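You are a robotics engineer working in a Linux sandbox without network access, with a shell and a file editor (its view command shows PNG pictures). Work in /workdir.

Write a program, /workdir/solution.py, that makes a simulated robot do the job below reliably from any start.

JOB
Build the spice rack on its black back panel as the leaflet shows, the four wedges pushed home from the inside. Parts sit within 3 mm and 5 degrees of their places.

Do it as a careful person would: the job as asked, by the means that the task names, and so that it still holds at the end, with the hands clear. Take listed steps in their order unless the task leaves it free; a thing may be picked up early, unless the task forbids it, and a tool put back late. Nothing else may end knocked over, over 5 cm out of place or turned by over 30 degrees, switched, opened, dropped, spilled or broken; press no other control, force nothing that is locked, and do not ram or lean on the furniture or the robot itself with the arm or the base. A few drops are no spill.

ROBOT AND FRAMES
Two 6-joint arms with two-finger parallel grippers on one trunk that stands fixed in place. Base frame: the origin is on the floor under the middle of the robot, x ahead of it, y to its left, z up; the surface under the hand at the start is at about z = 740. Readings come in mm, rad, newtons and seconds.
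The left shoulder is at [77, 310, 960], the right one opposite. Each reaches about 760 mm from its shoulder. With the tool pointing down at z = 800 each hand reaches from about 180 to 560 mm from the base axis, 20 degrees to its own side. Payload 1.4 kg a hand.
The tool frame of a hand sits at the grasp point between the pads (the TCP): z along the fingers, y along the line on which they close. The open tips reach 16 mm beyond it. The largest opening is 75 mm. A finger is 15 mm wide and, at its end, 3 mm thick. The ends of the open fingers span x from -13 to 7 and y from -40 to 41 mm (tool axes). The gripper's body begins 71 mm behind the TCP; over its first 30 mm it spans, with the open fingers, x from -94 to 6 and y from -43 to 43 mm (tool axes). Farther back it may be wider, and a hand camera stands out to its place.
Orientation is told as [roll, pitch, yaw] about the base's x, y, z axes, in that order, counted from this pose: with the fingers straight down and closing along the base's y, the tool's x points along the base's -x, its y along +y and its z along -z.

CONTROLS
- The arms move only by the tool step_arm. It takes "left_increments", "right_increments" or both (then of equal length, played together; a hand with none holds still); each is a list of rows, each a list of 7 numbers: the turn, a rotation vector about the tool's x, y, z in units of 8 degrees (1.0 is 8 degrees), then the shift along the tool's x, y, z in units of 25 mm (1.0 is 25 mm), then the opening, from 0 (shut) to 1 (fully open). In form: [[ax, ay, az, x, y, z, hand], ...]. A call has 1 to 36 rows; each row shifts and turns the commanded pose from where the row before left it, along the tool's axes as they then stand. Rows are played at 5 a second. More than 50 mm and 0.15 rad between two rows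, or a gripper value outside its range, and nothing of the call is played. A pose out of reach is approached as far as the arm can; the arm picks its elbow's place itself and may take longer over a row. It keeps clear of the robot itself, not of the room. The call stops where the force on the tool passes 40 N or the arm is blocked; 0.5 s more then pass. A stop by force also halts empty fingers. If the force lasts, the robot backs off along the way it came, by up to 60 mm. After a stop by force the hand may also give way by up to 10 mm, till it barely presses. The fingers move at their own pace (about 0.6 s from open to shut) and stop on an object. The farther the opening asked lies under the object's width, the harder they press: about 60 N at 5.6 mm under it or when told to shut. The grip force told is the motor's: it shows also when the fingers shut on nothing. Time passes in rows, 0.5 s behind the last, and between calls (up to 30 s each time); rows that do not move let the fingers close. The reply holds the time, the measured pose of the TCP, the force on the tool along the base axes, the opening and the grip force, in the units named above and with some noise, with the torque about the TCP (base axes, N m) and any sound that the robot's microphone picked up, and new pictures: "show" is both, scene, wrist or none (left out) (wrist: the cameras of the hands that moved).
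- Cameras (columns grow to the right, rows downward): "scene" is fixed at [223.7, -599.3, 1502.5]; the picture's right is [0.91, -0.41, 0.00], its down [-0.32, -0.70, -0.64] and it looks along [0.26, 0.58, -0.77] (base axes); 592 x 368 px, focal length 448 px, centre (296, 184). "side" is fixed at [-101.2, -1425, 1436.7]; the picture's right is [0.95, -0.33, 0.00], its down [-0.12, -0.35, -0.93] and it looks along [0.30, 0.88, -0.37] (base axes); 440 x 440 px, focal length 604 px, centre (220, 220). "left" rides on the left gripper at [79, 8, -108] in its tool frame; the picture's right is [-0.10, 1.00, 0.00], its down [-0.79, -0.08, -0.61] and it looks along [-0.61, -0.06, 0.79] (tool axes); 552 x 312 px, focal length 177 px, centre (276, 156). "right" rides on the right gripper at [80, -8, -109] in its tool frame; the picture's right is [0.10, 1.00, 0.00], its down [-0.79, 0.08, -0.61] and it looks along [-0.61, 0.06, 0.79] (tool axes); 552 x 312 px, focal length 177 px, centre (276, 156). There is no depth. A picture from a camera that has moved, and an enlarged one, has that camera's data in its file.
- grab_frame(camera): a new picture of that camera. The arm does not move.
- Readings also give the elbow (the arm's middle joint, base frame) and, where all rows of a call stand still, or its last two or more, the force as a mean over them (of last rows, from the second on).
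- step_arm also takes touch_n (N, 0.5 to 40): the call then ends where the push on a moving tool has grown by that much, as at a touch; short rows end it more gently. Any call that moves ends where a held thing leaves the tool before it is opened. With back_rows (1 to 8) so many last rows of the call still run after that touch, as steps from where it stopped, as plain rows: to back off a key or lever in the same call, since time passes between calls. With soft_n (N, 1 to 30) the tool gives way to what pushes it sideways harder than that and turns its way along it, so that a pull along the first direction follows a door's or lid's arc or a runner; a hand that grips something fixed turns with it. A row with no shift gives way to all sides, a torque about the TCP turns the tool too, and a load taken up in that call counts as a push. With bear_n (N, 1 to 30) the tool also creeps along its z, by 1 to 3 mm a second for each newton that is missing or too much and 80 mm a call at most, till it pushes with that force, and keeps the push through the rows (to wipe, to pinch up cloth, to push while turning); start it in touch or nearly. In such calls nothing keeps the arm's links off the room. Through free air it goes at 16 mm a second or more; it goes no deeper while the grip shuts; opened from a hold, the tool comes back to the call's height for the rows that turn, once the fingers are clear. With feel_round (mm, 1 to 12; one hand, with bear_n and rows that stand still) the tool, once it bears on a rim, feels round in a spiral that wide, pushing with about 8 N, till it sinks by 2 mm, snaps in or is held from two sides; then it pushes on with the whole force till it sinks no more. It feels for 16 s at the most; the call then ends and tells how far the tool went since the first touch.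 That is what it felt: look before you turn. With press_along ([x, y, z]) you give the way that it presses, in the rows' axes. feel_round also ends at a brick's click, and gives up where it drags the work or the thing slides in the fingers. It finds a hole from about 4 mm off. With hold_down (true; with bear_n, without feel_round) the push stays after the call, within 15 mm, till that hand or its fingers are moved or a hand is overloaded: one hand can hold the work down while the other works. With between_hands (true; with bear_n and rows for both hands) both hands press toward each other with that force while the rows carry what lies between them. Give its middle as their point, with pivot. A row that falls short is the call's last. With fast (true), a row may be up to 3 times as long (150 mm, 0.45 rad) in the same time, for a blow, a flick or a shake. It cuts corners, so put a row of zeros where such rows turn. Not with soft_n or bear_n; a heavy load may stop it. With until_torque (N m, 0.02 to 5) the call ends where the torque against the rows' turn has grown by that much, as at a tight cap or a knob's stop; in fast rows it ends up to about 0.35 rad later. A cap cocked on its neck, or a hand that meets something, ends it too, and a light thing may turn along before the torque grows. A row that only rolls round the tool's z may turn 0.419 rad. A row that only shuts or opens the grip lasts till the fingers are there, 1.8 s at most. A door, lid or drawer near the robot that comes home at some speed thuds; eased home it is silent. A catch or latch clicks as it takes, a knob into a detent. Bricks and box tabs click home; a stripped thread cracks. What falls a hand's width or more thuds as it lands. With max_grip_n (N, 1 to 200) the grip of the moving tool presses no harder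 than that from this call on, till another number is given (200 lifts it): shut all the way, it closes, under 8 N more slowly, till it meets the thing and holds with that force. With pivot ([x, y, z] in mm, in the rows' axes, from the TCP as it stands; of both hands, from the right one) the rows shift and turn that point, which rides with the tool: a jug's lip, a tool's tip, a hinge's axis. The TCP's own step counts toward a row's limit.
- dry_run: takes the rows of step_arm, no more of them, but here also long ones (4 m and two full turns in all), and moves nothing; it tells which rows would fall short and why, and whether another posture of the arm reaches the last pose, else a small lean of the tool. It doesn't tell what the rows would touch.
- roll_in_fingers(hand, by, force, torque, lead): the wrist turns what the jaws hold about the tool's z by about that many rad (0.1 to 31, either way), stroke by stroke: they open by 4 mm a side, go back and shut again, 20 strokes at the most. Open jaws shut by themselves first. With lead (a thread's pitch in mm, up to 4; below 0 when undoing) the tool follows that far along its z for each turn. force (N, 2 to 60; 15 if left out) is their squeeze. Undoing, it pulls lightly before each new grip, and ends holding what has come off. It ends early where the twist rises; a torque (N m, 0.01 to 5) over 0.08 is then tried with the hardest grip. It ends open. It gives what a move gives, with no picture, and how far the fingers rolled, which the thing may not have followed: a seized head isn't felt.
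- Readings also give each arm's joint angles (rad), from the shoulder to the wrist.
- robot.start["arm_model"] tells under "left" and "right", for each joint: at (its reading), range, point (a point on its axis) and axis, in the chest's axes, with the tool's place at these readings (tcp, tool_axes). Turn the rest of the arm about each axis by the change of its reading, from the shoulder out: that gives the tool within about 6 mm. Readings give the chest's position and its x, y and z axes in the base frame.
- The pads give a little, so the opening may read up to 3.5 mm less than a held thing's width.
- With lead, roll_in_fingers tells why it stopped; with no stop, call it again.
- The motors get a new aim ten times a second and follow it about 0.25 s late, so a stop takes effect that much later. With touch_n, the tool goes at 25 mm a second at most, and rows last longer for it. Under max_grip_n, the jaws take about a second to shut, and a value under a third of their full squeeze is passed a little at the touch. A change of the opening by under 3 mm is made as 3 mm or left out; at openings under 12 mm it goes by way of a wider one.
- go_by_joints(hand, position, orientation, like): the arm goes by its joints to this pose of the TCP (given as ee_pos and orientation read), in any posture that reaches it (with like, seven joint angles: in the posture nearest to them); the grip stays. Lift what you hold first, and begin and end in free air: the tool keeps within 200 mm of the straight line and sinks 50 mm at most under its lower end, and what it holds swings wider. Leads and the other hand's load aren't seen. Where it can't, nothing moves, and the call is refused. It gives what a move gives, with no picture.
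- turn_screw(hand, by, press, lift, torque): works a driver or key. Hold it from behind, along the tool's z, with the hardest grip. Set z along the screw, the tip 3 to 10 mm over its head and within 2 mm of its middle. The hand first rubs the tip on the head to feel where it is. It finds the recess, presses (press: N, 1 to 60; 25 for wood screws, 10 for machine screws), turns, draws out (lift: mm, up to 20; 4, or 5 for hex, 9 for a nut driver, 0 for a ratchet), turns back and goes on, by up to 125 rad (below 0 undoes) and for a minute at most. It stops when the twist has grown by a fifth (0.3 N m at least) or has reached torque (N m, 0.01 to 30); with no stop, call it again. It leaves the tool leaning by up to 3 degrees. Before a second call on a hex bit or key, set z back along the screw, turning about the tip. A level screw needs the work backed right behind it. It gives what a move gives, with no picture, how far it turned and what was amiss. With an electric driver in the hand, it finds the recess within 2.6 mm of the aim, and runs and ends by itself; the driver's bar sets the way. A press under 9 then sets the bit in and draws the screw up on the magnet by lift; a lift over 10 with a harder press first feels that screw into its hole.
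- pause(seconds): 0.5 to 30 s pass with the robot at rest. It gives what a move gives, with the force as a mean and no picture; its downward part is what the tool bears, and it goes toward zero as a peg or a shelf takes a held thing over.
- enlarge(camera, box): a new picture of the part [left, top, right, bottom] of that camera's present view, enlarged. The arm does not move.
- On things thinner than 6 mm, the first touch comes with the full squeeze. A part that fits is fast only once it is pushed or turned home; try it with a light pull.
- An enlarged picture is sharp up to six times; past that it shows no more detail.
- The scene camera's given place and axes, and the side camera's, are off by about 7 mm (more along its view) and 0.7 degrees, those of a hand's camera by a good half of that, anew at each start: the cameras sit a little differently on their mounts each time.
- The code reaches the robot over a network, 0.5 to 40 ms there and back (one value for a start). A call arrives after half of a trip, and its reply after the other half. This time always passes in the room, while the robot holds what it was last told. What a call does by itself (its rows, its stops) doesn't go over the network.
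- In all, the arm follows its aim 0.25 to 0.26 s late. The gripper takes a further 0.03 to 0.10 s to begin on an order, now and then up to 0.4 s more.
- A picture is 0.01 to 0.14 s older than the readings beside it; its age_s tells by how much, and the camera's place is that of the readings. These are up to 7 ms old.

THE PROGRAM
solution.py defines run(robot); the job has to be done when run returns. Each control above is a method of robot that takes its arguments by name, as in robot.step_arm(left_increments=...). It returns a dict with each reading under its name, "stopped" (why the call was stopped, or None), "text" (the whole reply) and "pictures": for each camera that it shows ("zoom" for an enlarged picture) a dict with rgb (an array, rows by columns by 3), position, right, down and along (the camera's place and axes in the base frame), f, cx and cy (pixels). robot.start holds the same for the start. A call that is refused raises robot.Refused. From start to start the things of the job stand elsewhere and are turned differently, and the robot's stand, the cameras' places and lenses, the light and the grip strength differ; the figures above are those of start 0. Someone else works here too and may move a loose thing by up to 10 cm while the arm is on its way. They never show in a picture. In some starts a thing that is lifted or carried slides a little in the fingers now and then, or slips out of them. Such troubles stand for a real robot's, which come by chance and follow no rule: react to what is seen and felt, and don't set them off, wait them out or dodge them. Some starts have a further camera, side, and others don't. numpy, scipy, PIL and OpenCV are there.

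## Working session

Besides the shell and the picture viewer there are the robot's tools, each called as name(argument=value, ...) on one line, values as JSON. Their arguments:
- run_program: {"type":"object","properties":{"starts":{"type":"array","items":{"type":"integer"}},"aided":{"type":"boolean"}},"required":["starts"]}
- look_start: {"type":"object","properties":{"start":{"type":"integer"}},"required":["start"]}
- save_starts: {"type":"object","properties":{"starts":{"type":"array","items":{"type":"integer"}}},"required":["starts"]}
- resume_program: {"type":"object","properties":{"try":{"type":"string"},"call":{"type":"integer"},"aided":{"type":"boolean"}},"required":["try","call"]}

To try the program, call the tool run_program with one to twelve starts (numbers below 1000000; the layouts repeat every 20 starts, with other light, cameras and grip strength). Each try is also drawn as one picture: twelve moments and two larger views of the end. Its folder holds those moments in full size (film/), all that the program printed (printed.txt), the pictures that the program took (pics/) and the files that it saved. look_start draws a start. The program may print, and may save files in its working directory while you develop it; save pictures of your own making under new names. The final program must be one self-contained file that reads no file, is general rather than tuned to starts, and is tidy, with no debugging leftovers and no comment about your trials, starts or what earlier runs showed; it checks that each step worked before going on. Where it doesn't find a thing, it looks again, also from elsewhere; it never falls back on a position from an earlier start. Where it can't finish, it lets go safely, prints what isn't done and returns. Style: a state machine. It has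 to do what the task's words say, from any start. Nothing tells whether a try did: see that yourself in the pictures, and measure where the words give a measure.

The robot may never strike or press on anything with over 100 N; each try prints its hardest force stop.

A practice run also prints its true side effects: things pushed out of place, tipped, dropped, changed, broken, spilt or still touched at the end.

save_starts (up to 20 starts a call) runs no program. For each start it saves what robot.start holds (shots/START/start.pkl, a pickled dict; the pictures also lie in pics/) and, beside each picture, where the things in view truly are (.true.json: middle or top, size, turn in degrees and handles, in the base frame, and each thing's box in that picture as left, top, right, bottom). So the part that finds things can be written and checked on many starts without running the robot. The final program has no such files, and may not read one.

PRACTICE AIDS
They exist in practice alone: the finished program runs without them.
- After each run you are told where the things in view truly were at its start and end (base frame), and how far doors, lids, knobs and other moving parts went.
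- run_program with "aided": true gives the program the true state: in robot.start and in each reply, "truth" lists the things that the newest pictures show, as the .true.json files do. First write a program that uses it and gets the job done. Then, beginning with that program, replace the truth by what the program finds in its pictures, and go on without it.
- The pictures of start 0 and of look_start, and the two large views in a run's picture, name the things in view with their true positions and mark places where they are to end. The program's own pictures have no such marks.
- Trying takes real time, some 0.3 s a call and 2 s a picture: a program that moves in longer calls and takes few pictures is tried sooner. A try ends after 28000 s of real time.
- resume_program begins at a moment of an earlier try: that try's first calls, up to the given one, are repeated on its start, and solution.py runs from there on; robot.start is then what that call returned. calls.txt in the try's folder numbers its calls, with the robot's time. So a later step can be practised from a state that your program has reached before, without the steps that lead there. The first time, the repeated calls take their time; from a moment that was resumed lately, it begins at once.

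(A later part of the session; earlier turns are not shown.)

```bash
cd /workdir; cat src/a_geom.py src/b_fit.py
```

```text
import collections
import contextlib
import itertools

import cv2
import numpy as np
from scipy.spatial import ConvexHull
from scipy.spatial.transform import Rotation

# ---------------------------------------------------------------- poses


def rot(axis, degrees):
    """Pose that turns about the x, y or z axis."""
    return pose(R=Rotation.from_euler(axis, degrees, degrees=True).as_matrix())


def shift(x=0.0, y=0.0, z=0.0):
    return pose([x, y, z])


def pose(p=(0.0, 0.0, 0.0), R=np.eye(3)):
    T = np.eye(4)
    T[:3, :3], T[:3, 3] = R, p
    return T


def squared(R):
    """The rotation nearest to a rounded one."""
    return Rotation.from_matrix(R).as_matrix()


def inv(T):
    return pose(-T[:3, :3].T @ T[:3, 3], T[:3, :3].T)


def apply(T, points):
    return np.asarray(points, float) @ T[:3, :3].T + T[:3, 3]


def turn_of(R):
    return cv2.Rodrigues(np.ascontiguousarray(R[:3, :3]))[0].ravel()


def from_turn(v):
    return cv2.Rodrigues(np.asarray(v, float))[0]


def from_vector(v):
    """Pose from a shift and a rotation vector."""
    return pose(v[:3], from_turn(v[3:]))


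def to_vector(T):
    return np.r_[T[:3, 3], Rotation.from_matrix(T[:3, :3]).as_rotvec()]


def adjoint(T):
    """Carries a small shift and turn from the frame at pose T into the frame that T is given in."""
    R = T[:3, :3]
    return np.block([[R, np.cross(np.eye(3), T[:3, 3]) @ R], [np.zeros((3, 3)), R]])


def yaw_of(T):
    return np.degrees(np.arctan2(T[1, 0], T[0, 0]))


def wrap(degrees):
    return (degrees + 180.0) % 360.0 - 180.0


def spread(mm, degrees):
    """Covariance of a pose from standard deviations along and about its own axes."""
    return np.diag(np.r_[np.broadcast_to(mm, 3), np.radians(np.broadcast_to(degrees, 3))] ** 2 + 1e-12)


def levelled(T, z):
    """The pose stood upright at a height."""
    return shift(T[0, 3], T[1, 3], z) @ rot("z", yaw_of(T))


class Setback(Exception):
    """A step did not work; the job has to look at how things stand now."""


class OutOfReach(Setback):
    """An arm fell short of a pose that it was sent to."""


DOWN = rot("y", 180)

# ---------------------------------------------------------------- the kit

BENCH_Z = 740.0
BENCH, PLY, NAVY, BIRCH, WHITE, OAK, WALNUT, UNKNOWN = range(8)


def box(u0, u1, v0, v1):
    return [(u0, v0), (u1, v0), (u1, v1), (u0, v1)]


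def rounded(half_u, half_v, r):
    points = []
    for k, (su, sv) in enumerate([(1, 1), (-1, 1), (-1, -1), (1, -1)]):
        for a in np.radians(90 * k + np.linspace(0, 90, 4)):
            points.append((su * (half_u - r) + r * np.cos(a), sv * (half_v - r) + r * np.sin(a)))
    return points


def notch(u, width, mouth, floor, bevel, way):
    """Outline of a slot with a bevelled mouth, for an outline that runs along u in the given way."""
    half, inward = way * width / 2, np.sign(floor - mouth) * bevel
    return [(u - half - way * bevel, mouth), (u - half, mouth + inward), (u - half, floor),
            (u + half, floor), (u + half, mouth + inward), (u + half + way * bevel, mouth)]


def tongue(u, width, root, tip, bevel, way):
    """Outline of a tab or tenon with a bevelled tip."""
    half, back = way * width / 2, np.sign(root - tip) * bevel
    return [(u - half, root), (u - half, tip + back), (u - half + way * bevel, tip),
            (u + half - way * bevel, tip), (u + half, tip + back), (u + half, root)]


class Board:
    """A flat cut-out. Its frame sits in the middle of its bounding box, x along its length;
    an upright board has its thickness along y, a lying one along z."""

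    def __init__(self, outline, holes, thickness, upright, face, rim=PLY):
        loops = [np.array(outline, float)] + [np.array(h, float)[::-1] for h in holes]
        low, high = loops[0].min(0), loops[0].max(0)
        self.loops = [loop - (low + high) / 2 for loop in loops]
        self.half = np.r_[(high - low) / 2, thickness / 2]
        self.plane = rot("x", 90) if upright else np.eye(4)
        self.size = np.abs(self.plane[:3, :3] @ self.half) * 2
        self.face, self.rim = face, rim
        self.start = np.vstack(self.loops)
        self.run = np.vstack([np.roll(loop, -1, 0) - loop for loop in self.loops])
        self.edges = self._edges()
        self.skin = self._skin(max(self.size) / 30 + 1.5)

    def _edges(self):
        """Rows of (start, end, outward direction) for every convex edge."""
        edges, w = [], self.half[2]
        for loop in self.loops:
            for before, a, b in zip(np.roll(loop, 1, 0), loop, np.roll(loop, -1, 0)):
                t0, t1 = (a - before) / np.hypot(*(a - before)), (b - a) / np.hypot(*(b - a))
                for side in (-1, 1):
                    edges.append([[*a, side * w], [*b, side * w], [t1[1], -t1[0], side]])
                if t0[0] * t1[1] - t0[1] * t1[0] > 0.3:
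                    edges.append([[*a, -w], [*a, w], [t0[1] + t1[1], -t0[0] - t1[0], 0]])
        return np.array(edges) @ self.plane[:3, :3].T

    def _skin(self, pitch):
        """Points all over the surface."""
        on_rim = [a + run * s for a, run in zip(self.start, self.run)
                  for s in np.linspace(0, 1, int(2 * np.hypot(*run) / pitch) + 1, endpoint=False)]
        grid = np.stack(np.meshgrid(*[np.arange(-h + pitch / 2, h, pitch) for h in self.half[:2]]), -1).reshape(-1, 2)
        flat = np.vstack([on_rim, grid[self.contains(grid)]])
        return apply(self.plane, np.vstack([np.c_[flat, np.full(len(flat), w)] for w in (-self.half[2], self.half[2])]))

    def corners(self):
        return np.array([[a, b, c] for a in (-1, 1) for b in (-1, 1) for c in (-1, 1)]) * self.size / 2

    def contains(self, uv):
        rise = uv[:, 1:2] - self.start[:, 1]
        along = rise / np.where(self.run[:, 1] == 0, 1e-12, self.run[:, 1])
        crossed = (along >= 0) & (along < 1) & (self.start[:, 0] + along * self.run[:, 0] > uv[:, 0:1])
        return crossed.sum(1) % 2 == 1

    def cast(self, T, origin, rays):
        """Where rays from one origin first meet the board at pose T: ray parameter and material."""
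        back = inv(T @ self.plane)
        o, d = apply(back, origin), rays @ back[:3, :3].T + 1e-12
        t0, t1 = (-self.half - o) / d, (self.half - o) / d
        near = np.flatnonzero(np.maximum(np.minimum(t0, t1).max(1), 0) <= np.maximum(t0, t1).min(1))
        hit, material = np.full(len(rays), np.inf), np.full(len(rays), self.rim)
        if len(near):
            d, cap = d[near], np.minimum(t0, t1)[near, 2]
            cap = np.where((cap > 0) & self.contains(o[:2] + cap[:, None] * d[:, :2]), cap, np.inf)
            gap = self.start - o[:2]
            det = d[:, :1] * self.run[:, 1] - d[:, 1:2] * self.run[:, 0] + 1e-12
            t = (gap[:, 0] * self.run[:, 1] - gap[:, 1] * self.run[:, 0]) / det
            s = (gap[:, 0] * d[:, 1:2] - gap[:, 1] * d[:, :1]) / det
            on_wall = (t > 0) & (s >= 0) & (s <= 1) & (np.abs(o[2] + t * d[:, 2:]) <= self.half[2])
            wall = np.where(on_wall, t, np.inf).min(1)
            hit[near] = np.minimum(cap, wall)
            material[near] = np.where(cap <= wall, self.face, self.rim)
        return hit, material


SIDE_X, SHELF_Y, RAIL_Y = 100.0, (-75.0, 15.0), (-32.0, 58.0)
TABS = ((-40.0, 40.0), (57.0, 24.0))

BACK = Board(rounded(130, 100, 8),
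             [box(x - 6.3, x + 6.3, y - w / 2 - 0.3, y + w / 2 + 0.3) for x in (-SIDE_X, SIDE_X) for y, w in TABS],
             12, False, NAVY)
SIDE = Board([(-95, 11.5)] + tongue(*TABS[0], 11.5, 0, 1, 1) + tongue(*TABS[1], 11.5, 0, 1, 1)
             + [(95, 11.5), (95, 59.5), (91.5, 68), (83, 71.5)]
             + tongue(RAIL_Y[1], 22, 71.5, 98, 3, -1) + notch(SHELF_Y[1], 9.6, 71.5, 41.3, 1.5, -1)
             + tongue(RAIL_Y[0], 22, 71.5, 98, 3, -1) + notch(SHELF_Y[0], 9.6, 71.5, 41.3, 1.5, -1) + [(-95, 71.5)],
             [box(y - 4.8, y + 4.8, 80.2, 88.8) for y in RAIL_Y], 12, True, BIRCH)
SHELF = Board([(-122, 0)] + notch(-SIDE_X, 12.6, 0, 30.2, 1.5, 1) + notch(SIDE_X, 12.6, 0, 30.2, 1.5, 1)
              + [(122, 0), (122, 56), (118, 60)] + notch(0, 9.6, 60, 29.8, 1.5, -1) + [(-118, 60), (-122, 56)],
              [], 9, True, WHITE)
DIVIDER = Board([(-61, 0)] + notch(-45, 9.6, 0, 30.2, 1.5, 1) + notch(45, 9.6, 0, 30.2, 1.5, 1)
                + [(61, 0), (61, 56), (57, 60), (-57, 60), (-61, 56)], [], 9, True, NAVY)
RAIL = Board(rounded(127, 17, 6), [box(x - 6.3, x + 6.3, -11.3, 11.3) for x in (-SIDE_X, SIDE_X)], 9, False, OAK)
WEDGE = Board([(-23, 0), (22, 0), (23, 1), (23, 5.5), (6.5, 8), (-7, 8), (-7, 19), (-10, 22), (-20, 22), (-23, 19)],
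              [], 9, True, WALNUT)
CLEAT = Board(box(-36, 36, 0, 22), [], 8, True, OAK, OAK)
PLATE = Board(box(-74, 74, -22, 22), [], 6, False, OAK, OAK)
LEAFLET = Board(box(-210, 210, 0, 297), [], 20, True, WHITE, WHITE)
FIXTURES = (CLEAT, PLATE, LEAFLET)
NAMES = {BACK: "back panel", SIDE: "side panel", SHELF: "shelf", DIVIDER: "divider", RAIL: "rail", WEDGE: "wedge"}


# ---------------------------------------------------------------- fitting boards to pictures

# Log brightness and log red-to-blue ratio of each material, and how much light and shade vary them.
LOOK = np.array([[4.6, -0.5], [5.0, 0.25], [3.7, -0.45], [5.0, 0.3], [5.1, 0.0], [4.5, 0.85], [3.9, 0.8], [4.5, 0.0]])
LOOK_SPREAD = np.array([[0.3, 0.12], [0.45, 0.15], [0.45, 0.2], [0.35, 0.12], [0.35, 0.1], [0.3, 0.25],
                        [0.35, 0.3], [1.0, 0.5]])


class Node:
    """A frame that hangs on another one, or on the robot's base."""

    def __init__(self, local, parent=None, board=None):
        self.local, self.parent, self.board = local, parent, board

    @property
    def world(self):
        return self.local if self.parent is None else self.parent.world @ self.local

    def chain(self):
        return [self] + ([] if self.parent is None else self.parent.chain())

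    def attach(self, parent):
        self.local = self.world if parent is None else inv(parent.world) @ self.world
        self.parent = parent

    def move(self, step):
        self.local = self.local @ from_vector(step)


class Numbers:
    """Six unknown numbers that are not a pose."""

    def __init__(self, value=(0.0,) * 6):
        self.value = np.array(value, float)

    def move(self, step):
        self.value = self.value + step


class Belief:
    """Joint covariance of everything that is uncertain. What is not listed here counts as exact."""

    def __init__(self):
        self.nodes, self.cov = [], np.zeros((0, 0))

    def _rows(self, nodes):
        return np.array([6 * self.nodes.index(n) + k for n in nodes for k in range(6)], int)

    def of(self, *nodes):
        return self.cov[np.ix_(self._rows(nodes), self._rows(nodes))]

    def forget(self, node):
        if node in self.nodes:
            rows = self._rows([node])
            self.cov = np.delete(np.delete(self.cov, rows, 0), rows, 1)
            self.nodes.remove(node)

    def put(self, node, cov, sources=()):
        """Makes the node's error a fresh noise plus the errors of the sources times their gains."""
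        gain = np.zeros((6, len(self.cov)))
        for source, matrix in sources:
            gain[:, self._rows([source])] += matrix
        cross = gain @ self.cov
        self.cov = np.block([[self.cov, cross.T], [cross, cross @ gain.T + cov]])
        self.nodes.append(node)
        if self.nodes.count(node) > 1:
            self.forget(node)

    def widen(self, node, cov):
        self.put(node, cov, [(node, np.eye(6))] if node in self.nodes else [])

    def become(self, other):
        self.nodes, self.cov = list(other.nodes), other.cov.copy()
        return self

    def absorb(self, fit):
        """Takes over a fit's result, and lets everything that is correlated with its nodes follow."""
        before = self.of(*fit.nodes)
        gain = np.linalg.solve(before, self.cov[self._rows(fit.nodes)]).T
        for node, step in zip(self.nodes, (gain @ fit.drift()).reshape(-1, 6)):
            if node not in fit.nodes:
                node.move(step)
        self.cov = self.cov - gain @ (before - fit.cov) @ gain.T
        self.cov = (self.cov + self.cov.T) / 2


class View:
    """A picture and the node of the camera that took it (x right, y down, z along the view)."""

    def __init__(self, picture, camera):
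        self.camera = camera
        self.f, self.centre = picture["f"], np.array([picture["cx"], picture["cy"]]) - 0.5
        self.rgb = np.asarray(picture["rgb"])
        self.size = np.array(self.rgb.shape[1::-1])
        self.smooth = cv2.GaussianBlur(self.rgb.astype(np.float32), (0, 0), 0.7)
        self.hidden = np.zeros(self.rgb.shape[:2], np.uint8)

    def hide(self, solids, border):
        """Marks what lies behind convex solids, given by their corners, as not to be looked at."""
        for corners in solids:
            corners = corners[apply(inv(self.camera.world), corners)[:, 2] > 5]
            if len(corners) < 3:
                continue
            hull = cv2.convexHull(np.clip(self.project(corners), -20000, 20000).astype(np.int32))
            cv2.fillConvexPoly(self.hidden, hull, 1)
            cv2.polylines(self.hidden, [hull], True, 1, int(2 * border) + 1)

    def box_round(self, points, most=4.0):
        """A box of the picture that holds the points, for enlarging by at most that factor."""
        pixels = np.clip(self.project(points), 0, self.size)
        half = np.clip(((np.ptp(pixels, axis=0) + 10) / self.size).max(), 1 / most, 1) * self.size / 2
        centre = np.clip((pixels.min(0) + pixels.max(0)) / 2, half, self.size - half)
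        return np.r_[centre - half, centre + half].round().astype(int).tolist()

    def project(self, points):
        p = apply(inv(self.camera.world), points)
        return self.centre + self.f * p[..., :2] / np.maximum(p[..., 2:], 1e-3)

    def rays(self, pixels):
        flat = (pixels - self.centre) / self.f
        return np.c_[flat, np.ones(len(flat))] @ self.camera.world[:3, :3].T

    def shows(self, pixels, margin=3):
        inside = ((pixels > margin) & (pixels < self.size - 1 - margin)).all(-1)
        at = np.clip(np.rint(pixels), 0, self.size - 1).astype(int)
        return inside & (self.hidden[at[..., 1], at[..., 0]] == 0)

    def colours_at(self, points):
        pixels = self.project(points)
        return self.smooth[tuple(np.rint(pixels[self.shows(pixels), ::-1]).astype(int).T)]

    def sample(self, pixels):
        pixels = pixels.astype(np.float32)
        return cv2.remap(self.smooth, pixels[..., 0], pixels[..., 1], cv2.INTER_LINEAR,
                         borderMode=cv2.BORDER_REPLICATE)


def colour(rgb):
    """Log brightness and log red-to-blue ratio."""
    return np.stack([np.log(rgb.mean(-1) + 15), np.log((rgb[..., 0] + 15) / (rgb[..., 2] + 15))], -1)


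def cast(things, origin, rays):
    """First thing or bench that each ray meets: ray parameter and material."""
    down = rays[:, 2] < -1e-6
    hit = np.where(down, (BENCH_Z - origin[2]) / np.where(down, rays[:, 2], -1), np.inf)
    material = np.where(down, BENCH, UNKNOWN)
    for thing in things:
        t, m = thing.board.cast(thing.world, origin, rays)
        material, hit = np.where(t < hit, m, material), np.minimum(t, hit)
    return hit, material


def edge_points(view, thing, things, spacing):
    """Points on the thing's visible edges: place, pixel, normal in the picture, materials at both sides, edge."""
    camera = view.camera.world
    to_camera = inv(camera) @ thing.world
    edges = thing.board.edges
    a, b = apply(to_camera, edges[:, 0]), apply(to_camera, edges[:, 1])
    index = np.flatnonzero(np.maximum(a[:, 2], b[:, 2]) > 25)
    a, b = a[index], b[index]
    for p, q in ((a, b), (b, a)):
        cut = p[:, 2] < 20
        p[cut] += (q[cut] - p[cut]) * ((20 - p[cut, 2]) / (q[cut, 2] - p[cut, 2]))[:, None]
    run = view.f * (b[:, :2] / b[:, 2:] - a[:, :2] / a[:, 2:])
    length = np.hypot(*run.T) + 1e-9
    count = np.where(length > 3.5, np.clip(np.rint(length / spacing), 1, 400), 0).astype(int)
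    which = np.repeat(np.arange(len(a)), count)
    s = ((np.arange(len(which)) - np.repeat(np.cumsum(count) - count, count) + 0.5) / count[which])[:, None]
    wa, wb = (1 - s) / a[which, 2:], s / b[which, 2:]
    points = apply(camera, (a[which] * wa + b[which] * wb) / (wa + wb))
    pixels = view.project(points)
    keep = view.shows(pixels)
    which, points, pixels = which[keep], points[keep], pixels[keep]
    sight = points + 0.05 * edges[index[which], 2] @ thing.world[:3, :3].T - camera[:3, 3]
    keep = (1 - cast(things, camera[:3, 3], sight)[0]) * np.linalg.norm(sight, axis=1) < 0.8
    which, points, pixels = which[keep], points[keep], pixels[keep]
    normals = run[which] @ np.array([[0, 1], [-1, 0]]) / length[which, None]
    beside = view.rays(np.vstack([pixels - 1.5 * normals, pixels + 1.5 * normals]))
    materials = cast(things, camera[:3, 3], beside)[1].reshape(2, -1).T
    return points, pixels, normals, materials, index[which]


def edge_candidates(view, pixels, normals, materials, reach, most=5):
    """The best colour steps along each normal: their offsets in pixels and their weights."""
    span = int(np.ceil(reach.max())) + 4
    offsets = np.arange(-span, span + 1.0)
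    line = pixels[:, None] + offsets[:, None] * normals[:, None]
    across = normals[:, None, ::-1] * [1, -1]
    rgb = sum(view.sample(line + k * across) for k in (-1.5, 0, 1.5)) / 3
    slope = np.zeros(rgb.shape[:2])
    slope[:, 1:-1] = np.linalg.norm(rgb[:, 2:] - rgb[:, :-2], axis=2)
    left, mid, right = slope[:, 2:-4], slope[:, 3:-3], slope[:, 4:-2]
    tone = colour(rgb)
    step = (tone[:, 5:-1] + tone[:, 6:] - tone[:, :-6] - tone[:, 1:-5]) / 2
    expected = LOOK[materials[:, 1]] - LOOK[materials[:, 0]]
    variance = (LOOK_SPREAD[materials] ** 2).sum(1) + (0.3 * expected) ** 2
    agreement = np.exp(-0.5 * ((step - 0.85 * expected[:, None]) ** 2 / variance[:, None]).sum(2))
    contrast = mid / (rgb[:, 3:-3].mean(2) + 40)
    weight = contrast ** 2 / (contrast ** 2 + 0.16 ** 2) * (0.03 + agreement)
    weight *= (mid > left) & (mid >= right) & (np.abs(offsets[3:-3]) <= reach[:, None] + 1)
    weight *= view.shows(line[:, 3:-3], 2)
    place = offsets[3:-3] + 0.5 * (left - right) / np.minimum(left - 2 * mid + right, -1e-6)
    best = np.argsort(-weight, axis=1)[:, :most]
    weight = np.take_along_axis(weight, best, 1)
    return np.where(weight > 0, np.take_along_axis(place, best, 1), 0.0), weight


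class Fit:
    """Moves cameras and things within their covariances until the boards' edges lie on the pictures' edges."""

    OUTLIER = 0.04
    NOISE = 0.55

    def __init__(self, belief, targets, things, views):
        self.targets, self.things = list(targets), list(dict.fromkeys(list(targets) + list(things)))
        chains = [n for end in self.targets + [v.camera for v in views] for n in end.chain()]
        self.nodes = [n for n in dict.fromkeys(chains) if n in belief.nodes]
        self.prior = self.result = [n.local.copy() for n in self.nodes]
        self.cov = belief.of(*self.nodes)
        self.information = np.linalg.inv(self.cov)
        self.found, self.count, self.score = {}, {}, 0.0

    def drift(self):
        return np.concatenate([to_vector(inv(T) @ n.local) for T, n in zip(self.prior, self.nodes)])

    def outline(self, view, thing, spacing):
        return edge_points(view, thing, self.things, spacing)

    def _jacobian(self, view, thing, points, normals):
        camera = view.camera.world
        p = apply(inv(camera), points)
        pull = np.c_[normals, -(normals * p[:, :2]).sum(1) / p[:, 2]] * (view.f / p[:, 2:]) @ camera[:3, :3].T
        J = np.zeros((len(points), 6 * len(self.nodes)))
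        for k, node in enumerate(self.nodes):
            sign = (node in thing.chain()) - (node in view.camera.chain())
            if sign:
                T = node.world
                J[:, 6 * k:6 * k + 3] = sign * pull @ T[:3, :3]
                J[:, 6 * k + 3:6 * k + 6] = sign * np.cross(points - T[:3, 3], pull) @ T[:3, :3]
        return J

    def _measure(self, views, spacing, reach):
        rows = []
        for view in views:
            for number, thing in enumerate(self.targets):
                points, pixels, normals, materials, edge = self.outline(view, thing, spacing)
                if len(points):
                    J = self._jacobian(view, thing, points, normals)
                    doubt = np.sqrt(((J @ self.cov) * J).sum(1))
                    offsets, weights = edge_candidates(view, pixels, normals, materials, np.clip(3 * doubt, 3, reach))
                    share = 1 / np.sqrt(1 + np.bincount(edge)[edge] * spacing / 60)
                    plain = (np.abs(np.diff(LOOK[materials], axis=1)) > 0.45).any((1, 2))
                    rows.append((J, offsets, weights, share, np.full(len(J), number), plain))
        return [np.concatenate(column) for column in zip(*rows)]

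    def _match(self, moved, offsets, weights, blur):
        """For each hypothesis and point: the likelihood of the edge there and the offset that it suggests."""
        near = weights * np.exp(-0.5 * ((offsets - moved[..., None]) / blur) ** 2)
        total = near.sum(-1)
        return total, (near * offsets).sum(-1) / (total + 1e-12)

    def step(self, views, spacing=6.0, reach=30.0, tries=1):
        """One round of measuring and moving; several tries start from draws of the present uncertainty."""
        rows = self._measure(views, spacing, reach)
        self.found, self.count = dict.fromkeys(self.targets, 0.0), dict.fromkeys(self.targets, 0)
        if not rows:
            return self
        J, offsets, weights, share, owner, plain = rows
        drift = self.drift()
        moves = np.random.default_rng(0).standard_normal((tries, len(drift))) @ np.linalg.cholesky(self.cov).T
        moves[0] = 0
        widest = np.clip(np.median(np.sqrt(((J @ self.cov) * J).sum(1))) / (1.5 if tries > 1 else 1), 1.0, reach / 4)
        for stage, blur in enumerate(np.r_[np.geomspace(widest, self.NOISE, 9), [self.NOISE] * 3]):
            total, aim = self._match(moves @ J.T, offsets, weights, blur)
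            scores = np.log1p(total / self.OUTLIER) @ share
            scores -= 0.5 * (((moves + drift) @ self.information) * (moves + drift)).sum(1)
            kept = np.argsort(-scores)[:max(min(tries, 4), int(tries * 0.6 ** stage))]
            weight = total[kept] / (total[kept] + self.OUTLIER * 3) * share / blur ** 2
            hessian = (J.T * weight[:, None]) @ J + self.information
            gradient = (weight * aim[kept]) @ J - self.information @ drift
            moves = np.linalg.solve(hessian, gradient[..., None])[..., 0]
        for node, step in zip(self.nodes, moves[0].reshape(-1, 6)):
            node.move(step)
        self.cov, self.score = np.linalg.inv(hessian[0]), scores.max()
        on_edge = self._match(J @ moves[0], offsets, weights, 0.9)[0] > 0.12
        for number, thing in enumerate(self.targets):
            mine = (owner == number) & plain
            self.count[thing] = int(mine.sum())
            self.found[thing] = float(on_edge[mine].mean()) if mine.any() else 0.0
        return self

    def loosen(self, factor):
        """Widens the uncertainty again, but not beyond what it was before the fit."""
        self.cov = np.linalg.inv(self.information + (np.linalg.inv(self.cov) - self.information) / factor ** 2)
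        return self

    def undo(self):
        self.result = [node.local for node in self.nodes]
        for node, T in zip(self.nodes, self.prior):
            node.local = T.copy()

    def redo(self):
        for node, T in zip(self.nodes, self.result):
            node.local = T
```

```bash
cd /workdir; cat src/c_arm.py
```

```text
# ---------------------------------------------------------------- arms and hands

class Linkage:
    """Kinematics of one arm, for single postures and for stacks of them."""

    STRAIGHT_ELBOW = 0.24
    MASSES = (1.4, 1.0, 0.45, 0.4, 0.9)

    def __init__(self, model, chest):
        self.used = [k for k, (low, high) in enumerate(model["range"]) if high > low]
        self.at, self.range = np.array(model["at"])[self.used], np.array(model["range"])[self.used]
        self.range[2, 0] = self.STRAIGHT_ELBOW + 0.15
        self.points = apply(chest, np.array(model["point"])[self.used])
        self.axes = np.array(model["axis"])[self.used] @ chest[:3, :3].T
        self.axes /= np.linalg.norm(self.axes, axis=1)[:, None]
        self.tool = chest @ pose(model["tcp"], squared(np.array(model["tool_axes"]).T))
        self.twists = np.zeros((6, 4, 4))
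        self.twists[:, :3, :3] = np.cross(np.eye(3), self.axes[:, None])
        self.twists[:, :3, 3] = np.cross(self.points, self.axes)

    def _walk(self, q):
        T, points, axes = np.broadcast_to(np.eye(4), q.shape[:-1] + (4, 4)), [], []
        for k, S in enumerate(self.twists):
            points.append(T[..., :3, :3] @ self.points[k] + T[..., :3, 3])
            axes.append(T[..., :3, :3] @ self.axes[k])
            angle = (q[..., k] - self.at[k])[..., None, None]
            T = T @ (np.eye(4) + np.sin(angle) * S + (1 - np.cos(angle)) * (S @ S))
        return T @ self.tool, np.stack(points, -2), np.stack(axes, -2)

    def forward(self, q):
        return self._walk(q)[0]

    def jacobian(self, q):
        """The tool's pose, and how it shifts and turns in its own axes with each joint."""
        T, points, axes = self._walk(q)
        R = T[..., :3, :3]
        return T, np.concatenate([np.cross(axes, T[..., None, :3, 3] - points) @ R, axes @ R], -1).swapaxes(-1, -2)

    def load(self, q):
        """Torque of the arm's own weight on each joint, in N m."""
        T, p, axes = self._walk(q)
        centres = [(p[..., 1, :] + p[..., 2, :]) / 2, (p[..., 2, :] + p[..., 3, :]) / 2, p[..., 3, :], p[..., 4, :],
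                   (p[..., 5, :] + T[..., :3, :] @ [-40, 0, -40, 1]) / 2]
        return sum((np.cross(centre[..., None, :] - p, [0, 0, -9.81e-3 * mass]) * axes).sum(-1) * (np.arange(6) <= k + 1)
                   for k, (centre, mass) in enumerate(zip(centres, self.MASSES)))

    def solve(self, targets):
        """Elbow-up joint angles for a stack of tool poses, and which of the poses they reach."""
        away = targets[:, :2, :] @ [-40, 0, -150, 1] - self.points[0, :2]
        heading = np.arctan2(away[:, 1], away[:, 0])
        yaw = np.arctan2(-targets[:, 0, 1], targets[:, 1, 1])
        q = np.c_[heading, np.tile([0.6, 1.4, 0.9, np.pi / 2], (len(targets), 1)), heading - yaw]
        scale = np.array([1, 1, 1, 200, 200, 200])
        for _ in range(18):
            T, J = self.jacobian(q)
            back = T[:, :3, :3].swapaxes(1, 2)
            miss = np.c_[(back @ (targets - T)[:, :3, 3:])[..., 0],
                         Rotation.from_matrix(back @ targets[:, :3, :3]).as_rotvec()] * scale
            if np.abs(miss).max() < 0.01:
                break
            J = J * scale[:, None]
            step = np.linalg.solve(J.swapaxes(1, 2) @ J + 30 * np.eye(6), J.swapaxes(1, 2) @ miss[..., None])[..., 0]
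            q = q + step / np.maximum(1, np.abs(step).max(1, keepdims=True) / 0.5)
            q[:, 2] = np.maximum(q[:, 2], self.STRAIGHT_ELBOW + 0.05)
        q[:, 5] = np.radians(wrap(np.degrees(q[:, 5])))
        return q, np.abs(miss).max(1) < 0.5

    def spheres(self, q):
        """Centres and radii of spheres that enclose the forearm and the hand."""
        T, joints, _ = self._walk(q)
        forearm = joints[2] + np.linspace(0, 1, 5)[:, None] * (joints[3] - joints[2])
        hand = apply(T, [(-42, 0, -190), (-42, 0, -130), (-44, 0, -85), (-30, 0, -30), (87, 0, -121)])
        return np.vstack([forearm, hand]), np.array([60] * 5 + [75, 70, 70, 55, 28])

    def margin(self, q):
        return np.minimum(q - self.range[:, 0], self.range[:, 1] - q).min(-1)


class Solid:
    """A convex piece of the gripper, and the distance that it should keep from things."""

    def __init__(self, corners, margin):
        self.corners, self.margin = np.array(corners, float), margin
        self.planes = np.unique(ConvexHull(self.corners).equations.round(4), axis=0)

    def distance(self, points):
        return (points @ self.planes[:, :3].T + self.planes[:, 3]).max(1)


def block(xs, ys, zs):
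    return [(x, y, z) for x in xs for y in ys for z in zs]


TIP = 16.0
FINGER = [Solid(block((6.5, -5), (0, 2.5), [TIP]) + block((6.5, -30), (0, 6.5), [-11]), 1.5),
          Solid(block((6.5, -30), (0, 6.5), [-11]) + block((6.5, -66), (0, 20), [-45]), 2.5),
          Solid(block((6.5, -66), (0, 20), [-45]) + block((6.5, -94), (0, 24), (-55, -71)), 5)]
PALM = Solid(block((6.5, -94), (-43, 43), (-68, -130)), 6)
CAMERA = Solid(block((74, 101), (-22, 22), (-107, -135)) + block([6.5], (-22, 22), (-100, -130)), 10)
WRIST = Solid(block((20, -104), (-62, 62), (-130, -230)), 6)


class FingerFit(Fit):
    """Finds how a hand's camera sits on its mount from the outline of the hand's own fingers."""

    # Start and end of each edge of one finger, and the way from it to the background.
    EDGES = [((5.4, 3.2, 13.6), (8.6, 6.2, -16.4), (0, 1, 0)), ((8.6, 6.2, -16.4), (9.0, 18.3, -46.4), (0, 1, 0)),
             ((-6.9, -0.45, 12.6), (-42.3, 1.6, -26.4), (0, -1, 0)), ((5.4, 0.5, 14.6), (5.4, 1.3, 14.6), (1, 0, 1))]

    def __init__(self, hand, view):
        self.fingers = Node(np.eye(4), hand.frame)
        hand.belief.put(self.fingers, spread(0.4, 0.25))
        super().__init__(hand.belief, [self.fingers], [], [view])
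        edges = np.array(self.EDGES) + np.array([[0, hand.width / 2, 0], [0, hand.width / 2, 0], [0, 0, 0]])
        self.lines = np.vstack([edges, edges * [1, -1, 1]])

    def outline(self, view, thing, spacing):
        counts = [16, 16, 16, 3] * 2
        edge = np.repeat(np.arange(8), counts)
        s = np.concatenate([np.linspace(0.1, 0.9, n) for n in counts])[:, None]
        a, b, out = self.lines[edge].swapaxes(0, 1)
        points = apply(thing.world, a + s * (b - a))
        pixels = view.project(points)
        run = view.project(apply(thing.world, b)) - view.project(apply(thing.world, a))
        normals = run[:, ::-1] * [1, -1] / np.hypot(*run.T)[:, None]
        outside = view.project(points + out @ thing.world[:3, :3].T) - pixels
        normals *= np.sign((normals * outside).sum(1))[:, None]
        keep = view.shows(pixels)
        return points[keep], pixels[keep], normals[keep], np.tile([NAVY, UNKNOWN], (keep.sum(), 1)), edge[keep]


def camera_pose(picture):
    return pose(picture["position"], squared(np.c_[picture["right"], picture["down"], picture["along"]]))


def between(start, end, fractions):
    """Poses on the straight way from one pose to another."""
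    step = to_vector(inv(start) @ end)
    return [start @ from_vector(step * f) for f in fractions]


def gap(a, b):
    """Distance in millimetres and angle in degrees between two poses."""
    step = to_vector(inv(a) @ b)
    return np.linalg.norm(step[:3]), np.degrees(np.linalg.norm(step[3:]))


class Hand:
    """One arm with its gripper and camera. Poses given to it are true poses: it allows for the difference
    between the motors' readings and the real tool, which it learns from every picture."""

    FULL_OPENING = 75.0
    JITTER = spread(0.8, 0.18)
    STIFFNESS = np.array([300.0, 300.0, 300.0, 12.0, 12.0, 10.0])

    def __init__(self, robot, name, belief):
        start = robot.start
        self.robot, self.name, self.belief = robot, name, belief
        self.side = 1 if name == "left" else -1
        chest = pose(start["chest position"], squared(np.array(start["chest axes"]).T))
        self.linkage = Linkage(start["arm_model"][name], chest)
        self._expect_errors()
        self.frame, self.residual = Node(np.eye(4)), np.eye(4)
        self.held = self.grasp = None
        self._read(start)
        self.aim, self.opening = self.read, min(self.width, self.FULL_OPENING)
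        self.told_mount = inv(self.read) @ camera_pose(start["pictures"][name])
        self.camera = Node(self.told_mount, self.frame)
        belief.put(self.camera, spread([3, 3, 5], 0.25))

    def _expect_errors(self):
        """Joint offsets, sag under the arm's weight and a shift of its base, which cancel in the home posture."""
        self.offsets, self.sag = Numbers(np.radians([0, 0, -1, 0, 0, 0])), Numbers(np.radians([0, 0.04, 0.2, 0.28, 0.75, 0]))
        self.belief.put(self.offsets, np.diag(np.radians([0.6, 0.6, 1.1, 2.4, 1.7, 2.2]) ** 2))
        self.belief.put(self.sag, np.diag(np.radians([0.001, 0.03, 0.05, 0.15, 0.3, 0.3]) ** 2))
        self.home = shift(300, self.side * 310, 990) @ DOWN
        q = self.linkage.solve(self.home[None])[0][0]
        gain = -self.linkage.jacobian(q)[1] * np.c_[[1, 1, 1, 0, 0, 0]]
        self.base = Node(self.home @ from_vector(gain @ self._bend(q)) @ rot("y", -0.6))
        self.belief.put(self.base, spread(2.5, 0.35), [(self.offsets, gain), (self.sag, gain * self.linkage.load(q))])

    def _read(self, reply):
        turn = Rotation.from_euler("xyz", reply[self.name + "_orientation"]).as_matrix()
        self.read = pose(reply[self.name + "_ee_pos"], turn) @ DOWN
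        self.q = np.array(reply[self.name + "_joint angles"])[self.linkage.used]
        self.width, self.force = reply[self.name + "_width"], np.array(reply[self.name + "_ft_force"])
        self.update_pose()

    def update_pose(self):
        self.frame.local = self.read @ self.error_at(self.q) @ self.residual

    def _bend(self, q):
        return self.offsets.value + self.sag.value * self.linkage.load(q)

    def error_at(self, q):
        return inv(self.linkage.forward(q)) @ self.pose_at(q)

    @property
    def pose(self):
        return self.frame.local

    def pose_at(self, q):
        return self.base.local @ inv(self.home) @ self.linkage.forward(q + self._bend(q))

    def postures(self, targets):
        """Joint readings for a stack of tool poses, and their distance from the limits (below 0: out of reach)."""
        q, reached = self.linkage.solve(self.home @ inv(self.base.local) @ np.asarray(targets))
        q = q - self._bend(q)
        return q, np.where(reached, self.linkage.margin(q), -1.0)

    def _reading_for(self, target, push=None):
        """What to ask of the motors so that the tool is at the target while it pushes with (force, point)."""
        q = self.postures([target])[0][0]
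        reading = target @ inv(self.error_at(q) @ self.residual)
        if push is None:
            return reading
        force, point = push[0] @ target[:3, :3], apply(inv(target), push[1])
        torques = np.r_[force, np.cross(point, force)] @ self.linkage.jacobian(q)[1] / 1000
        give = torques * (1 / self.STIFFNESS + self.sag.value.clip(0))
        return reading @ inv(self.linkage.forward(q)) @ self.linkage.forward(q + give)

    def _play(self, readings):
        """Sends the tool through poses as the motors read them."""
        for first in range(0, len(readings), 36):
            rows = []
            for reading in readings[first:first + 36]:
                step = to_vector(inv(self.aim) @ reading)
                rows.append([*np.degrees(step[3:]) / 8, *step[:3] / 25, self.opening / self.FULL_OPENING])
                self.aim = reading
            reply = self.robot.step_arm(**{self.name + "_increments": np.round(rows, 5).tolist()}, show="none")
            self._read(reply)
            if reply["stopped"] or "out of reach" in reply["text"]:
                (distance, angle), self.aim = gap(self.aim, self.read), self.read
                if reply["stopped"]:
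                    raise Setback(f"the {self.name} arm was stopped: {reply['stopped']}")
                if distance > 25 or angle > 10:
                    raise OutOfReach(f"the {self.name} arm fell short")

    def glide(self, *targets, speed=60.0, pushes=None):
        """Moves along straight lines through the targets, at about this many millimetres a second."""
        readings = [self.aim]
        for target, push in zip(targets, pushes or itertools.repeat(None)):
            end = self._reading_for(target, push)
            distance, angle = gap(readings[-1], end)
            count = int(np.ceil(max(distance, 4 * angle, 0.1) / (speed / 5)))
            readings += between(readings[-1], end, np.arange(1, count + 1) / count)
        self._play(readings[1:])

    def follow(self, route):
        """Moves through a dense route of postures."""
        self.aim = self.read
        self._play(list(self.linkage.forward(route)))

    def settle(self, target, mm=1.0, degrees=0.5, tries=3):
        """Corrects the tool's place until it rests at the target."""
        for _ in range(tries):
            distance, angle = gap(self.pose, target)
            if distance < mm and angle < degrees:
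                break
            self.allow_for_lag(0.8)
            self.glide(target, speed=100)

    def allow_for_lag(self, share):
        """Makes later moves ask for more by this share of what the tool now trails its command."""
        self.aim = between(self.aim, self.read, [share])[0]

    def lower_until_touch(self):
        down = self.read[:3, :3].T @ [0, 0, -8 / 25]
        rows = [[0, 0, 0, *down.tolist(), self.opening / self.FULL_OPENING]] * int(min(36, (self.pose[2, 3] - BENCH_Z) / 8))
        self._read(self.robot.step_arm(**{self.name + "_increments": rows}, touch_n=6, show="none"))
        self.aim = self.read

    def grip(self, opening):
        self.opening = opening
        self._play([self.aim] * 2)

    def is_holding(self):
        return -4 < self.width - self.grasp.width < 2

    def keep_correction(self):
        self.residual = inv(self.read @ self.error_at(self.q)) @ self.pose

    def outlines(self):
        """The corners of the gripper's pieces, in the tool's frame."""
        fingers = [(s.corners + [0, self.width / 2, 0]) * [1, way, 1] for s in FINGER for way in (-1, 1)]
        return fingers + [PALM.corners]

    def shoot(self, *others):
        """Takes a picture, in which the other hands may be in the way."""
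        picture = self.robot.grab_frame(camera=self.name)["pictures"][self.name]
        self.read, self.residual = camera_pose(picture) @ inv(self.told_mount), np.eye(4)
        screens = [apply(hand.pose, corners) for hand in others for corners in hand.outlines() + [CAMERA.corners, WRIST.corners]]
        return Shot(self, picture, screens)

    def enlarged(self, box):
        return self.robot.enlarge(camera=self.name, box=box)["pictures"]["zoom"]


class Shot:
    """A picture from a hand's camera, with the posture that it was taken in."""

    def __init__(self, hand, picture, screens):
        self.hand, self.picture, self.screens = hand, picture, screens
        self.q, self.read, self.outlines = hand.q, hand.read, hand.outlines()

    def tool(self):
        return self.read @ self.hand.error_at(self.q)

    def _view(self, picture, camera):
        view = View(picture, camera)
        tool = camera.world @ inv(self.hand.camera.local)
        view.hide([apply(tool, corners) for corners in self.outlines] + self.screens, view.f / 110)
        return view

    def view(self):
        """The view from the hand's own camera node, with the hand's frame put where it was, so that a fit corrects it."""
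        hand = self.hand
        hand.frame.local = self.tool()
        gain = hand.linkage.jacobian(self.q)[1]
        hand.belief.put(hand.frame, hand.JITTER, [(hand.offsets, gain), (hand.sag, gain * hand.linkage.load(self.q)),
                                                  (hand.base, adjoint(inv(hand.pose) @ hand.base.local))])
        return self._view(self.picture, hand.camera)

    def close_up(self, box):
        return self._view(self.hand.enlarged(box), self.hand.camera)

    def fixed_view(self):
        """The view from a camera node of its own, placed as well as is known now."""
        return self._view(self.picture, Node(self.tool() @ self.hand.camera.local))
```

```bash
cd /workdir; cat src/d_plan.py
```

```text
# ---------------------------------------------------------------- grasps and free space

class Grasp:
    """A way to hold a part: the tool's pose in the part's frame, the width between the pads, and its drawback.
    With a slew or a lean the hand comes at an angle, and the closing fingers turn the part into line."""

    def __init__(self, tip, turn, tilt, slew, lean, width, air, cost):
        def tool(heading, roll):
            corner = 5.7 * abs(np.sin(np.radians(tilt)))
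            return shift(*tip) @ shift(z=corner) @ rot("z", heading) @ rot("x", roll) @ rot("y", -tilt) @ DOWN @ shift(-1, 0, -TIP)

        self.tool, self.approach = tool(turn, 0), tool(turn + slew, lean)
        self.width, self.opening = width, width + 2 * air + 30 * abs(np.tan(np.radians(slew)))
        self.slew, self.cost = slew, cost + ((tilt - 5) / 22) ** 2


def grasps(spots, width, air, turns=(0, 180), tilts=(-20, -10, 0, 8, 16, 24, 32, 38, 44), slews=(0,), leans=(0,)):
    """Grasps with the fingertips at each of the spots, given as (x, y, z, drawback)."""
    return [Grasp(spot[:3], *angles, width, air, spot[3]) for spot, *angles in itertools.product(spots, turns, tilts, slews, leans)]


def grasps_from_either_end(spots, width, air):
    """Grasps at spots given as (distance from the middle toward the hand's camera, z, drawback)."""
    return [grasp for turn, way in ((0, -1), (180, 1))
            for grasp in grasps([(way * x, 0, z, cost) for x, z, cost in spots], width, air, [turn])]


# Long parts are best held so that the hand's camera sees their near end.
GRASPS = {
    BACK: grasps([(x, TABS[0][0], -2.5, 0) for x in (-118.15, 118.15)], 23.7, 4.5, (90, -90), (-10, 0, 10, 20, 30)),
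    SIDE: grasps_from_either_end([(-25, -12, 1.5), (0, -12, 0.4), (20, -12, 0), (45, -12, 1.2)], 12, 9),
    SHELF: grasps_from_either_end([(-22, 0, 3), (48, -4, 0), (65, -4, 1.2)], 9, 9),
    DIVIDER: grasps_from_either_end([(x, z, (x / 20) ** 2 + z / 15) for x in (-12, 0, 12) for z in (0, 10)], 9, 9),
    RAIL: grasps_from_either_end([(-30, -3.5, 3), (0, -3.5, 1.2), (30, -3.5, 0), (55, -3.5, 1.5)], 34, 9),
    WEDGE: (grasps([(-18, 0, -7.5, 0), (-4, 0, -9, 1.5)], 9, 8) + grasps([(0, 0, -9, 4)], 46, 7, (90, -90))
            + grasps([(-15, 0, -7.5, 0.5)], 9, 8, tilts=(24, 32, 38, 44), slews=(-48, -32, -16, 16, 32, 48))
            + grasps([(-15, 0, -2, 5)], 9, 7, tilts=(0, 16, 32), leans=(-20, -10, 10, 20))),
}
HOVER, LIFT = shift(z=-55), shift(z=35)


class Obstacles:
    """Things that the gripper, and what it carries, must keep off."""

    ENOUGH = 15.0

    def __init__(self, things, points=np.zeros((0, 3))):
        self.points = np.vstack([points] + [apply(t.world, t.board.skin) for t in things])

    def plus(self, board, T):
        return Obstacles([Node(T, None, board)], self.points)

    def around(self, T, radius=330):
        return Obstacles([], self.points[np.linalg.norm(self.points - T[:3, 3], axis=1) < radius])

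    def clearance(self, tool, width, load=None):
        """How much more room there is than the least that is needed, in millimetres."""
        local = apply(inv(tool), self.points)
        near = local[(np.abs(local - [0, 0, -105]) < [125, 85, 145]).all(1)]
        folded = np.c_[near[:, 0], np.abs(near[:, 1]) - width / 2, near[:, 2]]
        tests = [(s, folded, [0, width / 2, 0]) for s in FINGER] + [(s, near, 0) for s in (PALM, CAMERA, WRIST)]
        room = self.ENOUGH
        for solid, points, offset in tests + ([(load, local, 0)] if load else []):
            corners = solid.corners + offset
            lowest = apply(tool, corners if solid is load else np.vstack([corners, corners * [1, -1, 1]]))[:, 2].min()
            above_bench = lowest - BENCH_Z - solid.margin if solid is not FINGER[0] else 5 * (lowest - BENCH_Z - 0.3)
            room = min(room, above_bench, solid.distance(points).min(initial=np.inf) - solid.margin)
        return room

    def room_for(self, board, T):
        """Distance from the board's bounding box to the nearest thing that reaches above its foot."""
        local = apply(inv(T), self.points)
        local = local[local[:, 2] > 1.5 - board.size[2] / 2]
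        return (np.abs(local) - board.size / 2)[:, :2].max(1).min(initial=np.inf)


def posture_cost(margin):
    return np.where(margin > 0.06, (0.22 / (np.maximum(margin, 0) + 0.05)) ** 2, np.inf)


def reach(hands, board, poses, costs):
    """For each of the board's poses, the least total of the given costs and the posture's, over hands and grasps."""
    best = np.full(len(poses), np.inf)
    for hand, row in zip(hands, costs):
        useful = [k for k in np.argsort(row)[:24] if np.isfinite(row[k])]
        if useful and len(poses):
            tools = np.array(poses)[:, None] @ np.array([GRASPS[board][k].tool for k in useful])
            margin = hand.postures(tools.reshape(-1, 4, 4))[1].reshape(len(poses), -1)
            best = np.minimum(best, (posture_cost(margin) + row[useful]).min(1))
    return best


def access(hands, board, T, obstacles, costs=0.0, entry=None):
    """Adds to the costs, for each hand and grasp, that of taking the board from pose T or, given the entry pose,
    of bringing it there; with the coming and going of the open fingers. Infinite where that cannot be done."""
    choices, obstacles = GRASPS[board], obstacles.around(T)
    with_board = obstacles.plus(board, T)
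    held = np.array([g.approach if entry is None else g.tool for g in choices])
    tools = np.stack([T @ held, T @ held @ HOVER, (LIFT @ T if entry is None else entry) @ held, T @ held @ shift(z=-25)], 1)
    costs = costs + np.array([posture_cost(hand.postures(tools[:, :3].reshape(-1, 4, 4))[1].reshape(-1, 3).min(1))
                              for hand in hands])
    for k in np.flatnonzero(np.isfinite(costs).any(0)):
        grasp = choices[k]
        room = min([obstacles.clearance(tool, grasp.width) for tool in tools[k, [0, 2]]]
                   + [with_board.clearance(tool, grasp.opening) for tool in tools[k, [0, 1, 3]]])
        costs[:, k] += grasp.cost / 2 + 2 / (1 + room) + (entry is None) * (grasp.slew / 25) ** 2 if room >= 0 else np.inf
    return costs


def stopover(hands, board, spots, taking, placing, now, later):
    """The best of the spots, given as (pose, drawback), for putting a board down between two grasps.
    Returns the cost of both moves, the costs of the first for each hand and grasp, and the pose."""
    poses, drawbacks = [T for T, _ in spots], np.array([drawback for _, drawback in spots])
    bounds = reach(hands, board, poses, taking) + reach(hands, board, poses, placing) + drawbacks
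    best = (np.inf, None, None)
    for tried, k in enumerate(np.argsort(bounds)[:60]):
        if bounds[k] + 0.1 * tried + 0.5 >= best[0]:
            break
        second = access(hands, board, poses[k], later, placing).min() + drawbacks[k]
        if second + taking.min() < best[0]:
            first = access(hands, board, poses[k], now, taking, LIFT @ poses[k])
            if first.min() + second < best[0]:
                best = (first.min() + second, first, poses[k])
    return best


def raised(q, share):
    """A posture on the way from q to the arm being drawn in and up."""
    return q + share * (np.array([q[0], 0.15, 1.6, 1.3, np.pi / 2, q[5]]) - q)


def find_route(hand, goal, obstacles, load, detour):
    """Postures, one for each row of a move, that lead to the goal posture with room to spare.
    On the way the arm is drawn in and up by at least the share that the detour gives."""
    width = max(hand.width, hand.opening)
    ends = [hand.pose_at(q) for q in (hand.q, goal)]
    end_room = [obstacles.clearance(T, width, load) for T in ends]
    best = None
    for shares in sorted(itertools.product([s for s in (0, 0.2, 0.4, 0.7, 1.0) if s >= detour], repeat=2), key=sum):
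        stops = [hand.q, raised(hand.q, shares[0]), raised(goal, shares[1]), goal]
        fine = np.vstack([a + np.linspace(0, 1, 61)[1:, None] * (b - a) for a, b in zip(stops, stops[1:])])
        tools = hand.pose_at(np.vstack([hand.q, fine]))
        turns = Rotation.from_matrix(tools[:-1, :3, :3].swapaxes(1, 2) @ tools[1:, :3, :3]).magnitude()
        effort = np.cumsum(np.maximum(np.linalg.norm(np.diff(tools[:, :3, 3], axis=0), axis=1) / 36, turns / 0.11) + 1e-9)
        rows = int(np.ceil(effort[-1])) + 1
        ease = np.arange(1, 3 * rows + 1) / (3 * rows)
        route = np.stack([np.interp(ease * effort[-1], effort, joint) for joint in fine.T], 1)
        lack = 0.0
        for T in hand.pose_at(route):
            need = min([12.0] + [room + 0.3 * gap(T, end)[0] - 1.5 for room, end in zip(end_room, ends)])
            lack = max(lack, need - obstacles.clearance(T, width, load))
            if best is not None and lack >= best[0]:
                break
        if best is None or lack < best[0]:
            best = (lack, route[2::3])
        if lack <= 0:
            break
    return best[1]


def viewpoint(watcher, worker, tools, points, facing, things, obstacles):
    """The best pose from which a hand sees the points along the facing direction while the other hand is at the
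    tool poses, or None."""
    middle, mount = points.mean(0), watcher.camera.local
    poses = np.array([shift(*middle) @ rot("z", bearing) @ shift(-distance, 0, height) @ rot("z", heading) @ DOWN @ shift(*-mount[:3, 3])
                      for bearing in range(-160, 161, 16) for distance, height in ((150, 190), (190, 200), (240, 220), (300, 260))
                      for heading in (-60, -40, 0, 40, 60)])
    eyes = (poses @ mount)[:, :3, 3]
    sights = points - eyes[:, None]
    lengths = np.linalg.norm(sights, axis=2)
    in_camera = sights @ (poses @ mount)[:, :3, :3]
    framed = (np.abs(in_camera[..., :2]) < in_camera[..., 2:] * [1.25, 0.6]).all(2)
    worth = framed * (0.35 + np.abs(sights @ facing) / lengths) * 250 / lengths
    postures, margins = watcher.postures(poses)
    busy = [worker.linkage.spheres(q) for q in worker.postures(tools)[0]]
    best = (0.0, None)
    for k in np.argsort(-worth.sum(1)):
        if worth[k].sum() <= best[0]:
            break
        centres, radii = watcher.linkage.spheres(postures[k])
        apart = min((np.linalg.norm(centres[:, None] - c, axis=2) - radii[:, None] - r).min() for c, r in busy)
        if margins[k] < 0.2 or apart < 35 or centres[5:, 0].min() < 150 or obstacles.clearance(poses[k], 75) < obstacles.ENOUGH:
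            continue
        clear = (1 - cast(things, eyes[k], sights[k])[0]) * lengths[k] < 15
        for i, sight in enumerate(sights[k]):
            ray = Obstacles([], eyes[k] + np.linspace(0.2, 0.95, 30)[:, None] * sight)
            clear[i] &= ray.clearance(poses[k], 75) > 2 and ray.clearance(tools[0], worker.width) > 0
        best = max(best, (worth[k] @ clear, poses[k]), key=lambda b: b[0])
    return best[1]


class BenchMap:
    """A grid over the bench that tells where it is known to be bare."""

    PITCH = 4.0
    CORNER = np.array([120.0, -600.0])
    SHAPE = (180, 300)

    def __init__(self):
        self.cells = np.indices(self.SHAPE).transpose(1, 2, 0) * self.PITCH + self.CORNER
        self.bare = np.zeros(self.SHAPE, bool)

    def under(self, board, T, margin=0.0):
        """The cells under the board's bounding box."""
        outline = apply(T, board.corners() + margin * np.sign(board.corners()))[:, :2]
        mask = np.zeros(self.SHAPE, np.uint8)
        hull = cv2.convexHull(np.rint((outline - self.CORNER)[:, ::-1] / self.PITCH * 8).astype(np.int32))
        return cv2.fillConvexPoly(mask, hull, 1, shift=3) > 0

    def under_any(self, things, margin=0.0):
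        return np.any([self.under(t.board, t.world, margin) for t in things] + [np.zeros(self.SHAPE, bool)], axis=0)

    def spots(self, board, taken, patch=20):
        """For each patch of the bench and each heading, the roomiest pose for the board, and its drawback."""
        free = self.bare & ~self.under_any(taken)
        room = cv2.distanceTransform(free.astype(np.uint8), cv2.DIST_L2, 3) * self.PITCH
        half = int(board.size[0] / 2 / self.PITCH) + 3
        offsets = np.indices((2 * half + 1,) * 2).transpose(1, 2, 0) * self.PITCH - half * self.PITCH
        found = []
        for yaw in range(0, 360, 30 if board is WEDGE else 15):
            footprint = (np.abs(offsets @ rot("z", yaw)[:2, :2]) <= board.size[:2] / 2 + 1).all(-1)
            least = cv2.erode(room, footprint.astype(np.uint8), borderValue=0)
            for i, j in itertools.product(*[range(0, n, patch) for n in self.SHAPE]):
                part = least[i:i + patch, j:j + patch].clip(0, 45)
                if part.max() >= 14:
                    centre = self.cells[i:, j:][np.unravel_index(part.argmax(), part.shape)]
                    found.append((shift(*centre, BENCH_Z + board.size[2] / 2) @ rot("z", yaw), (22 / part.max()) ** 2))
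        return found
```

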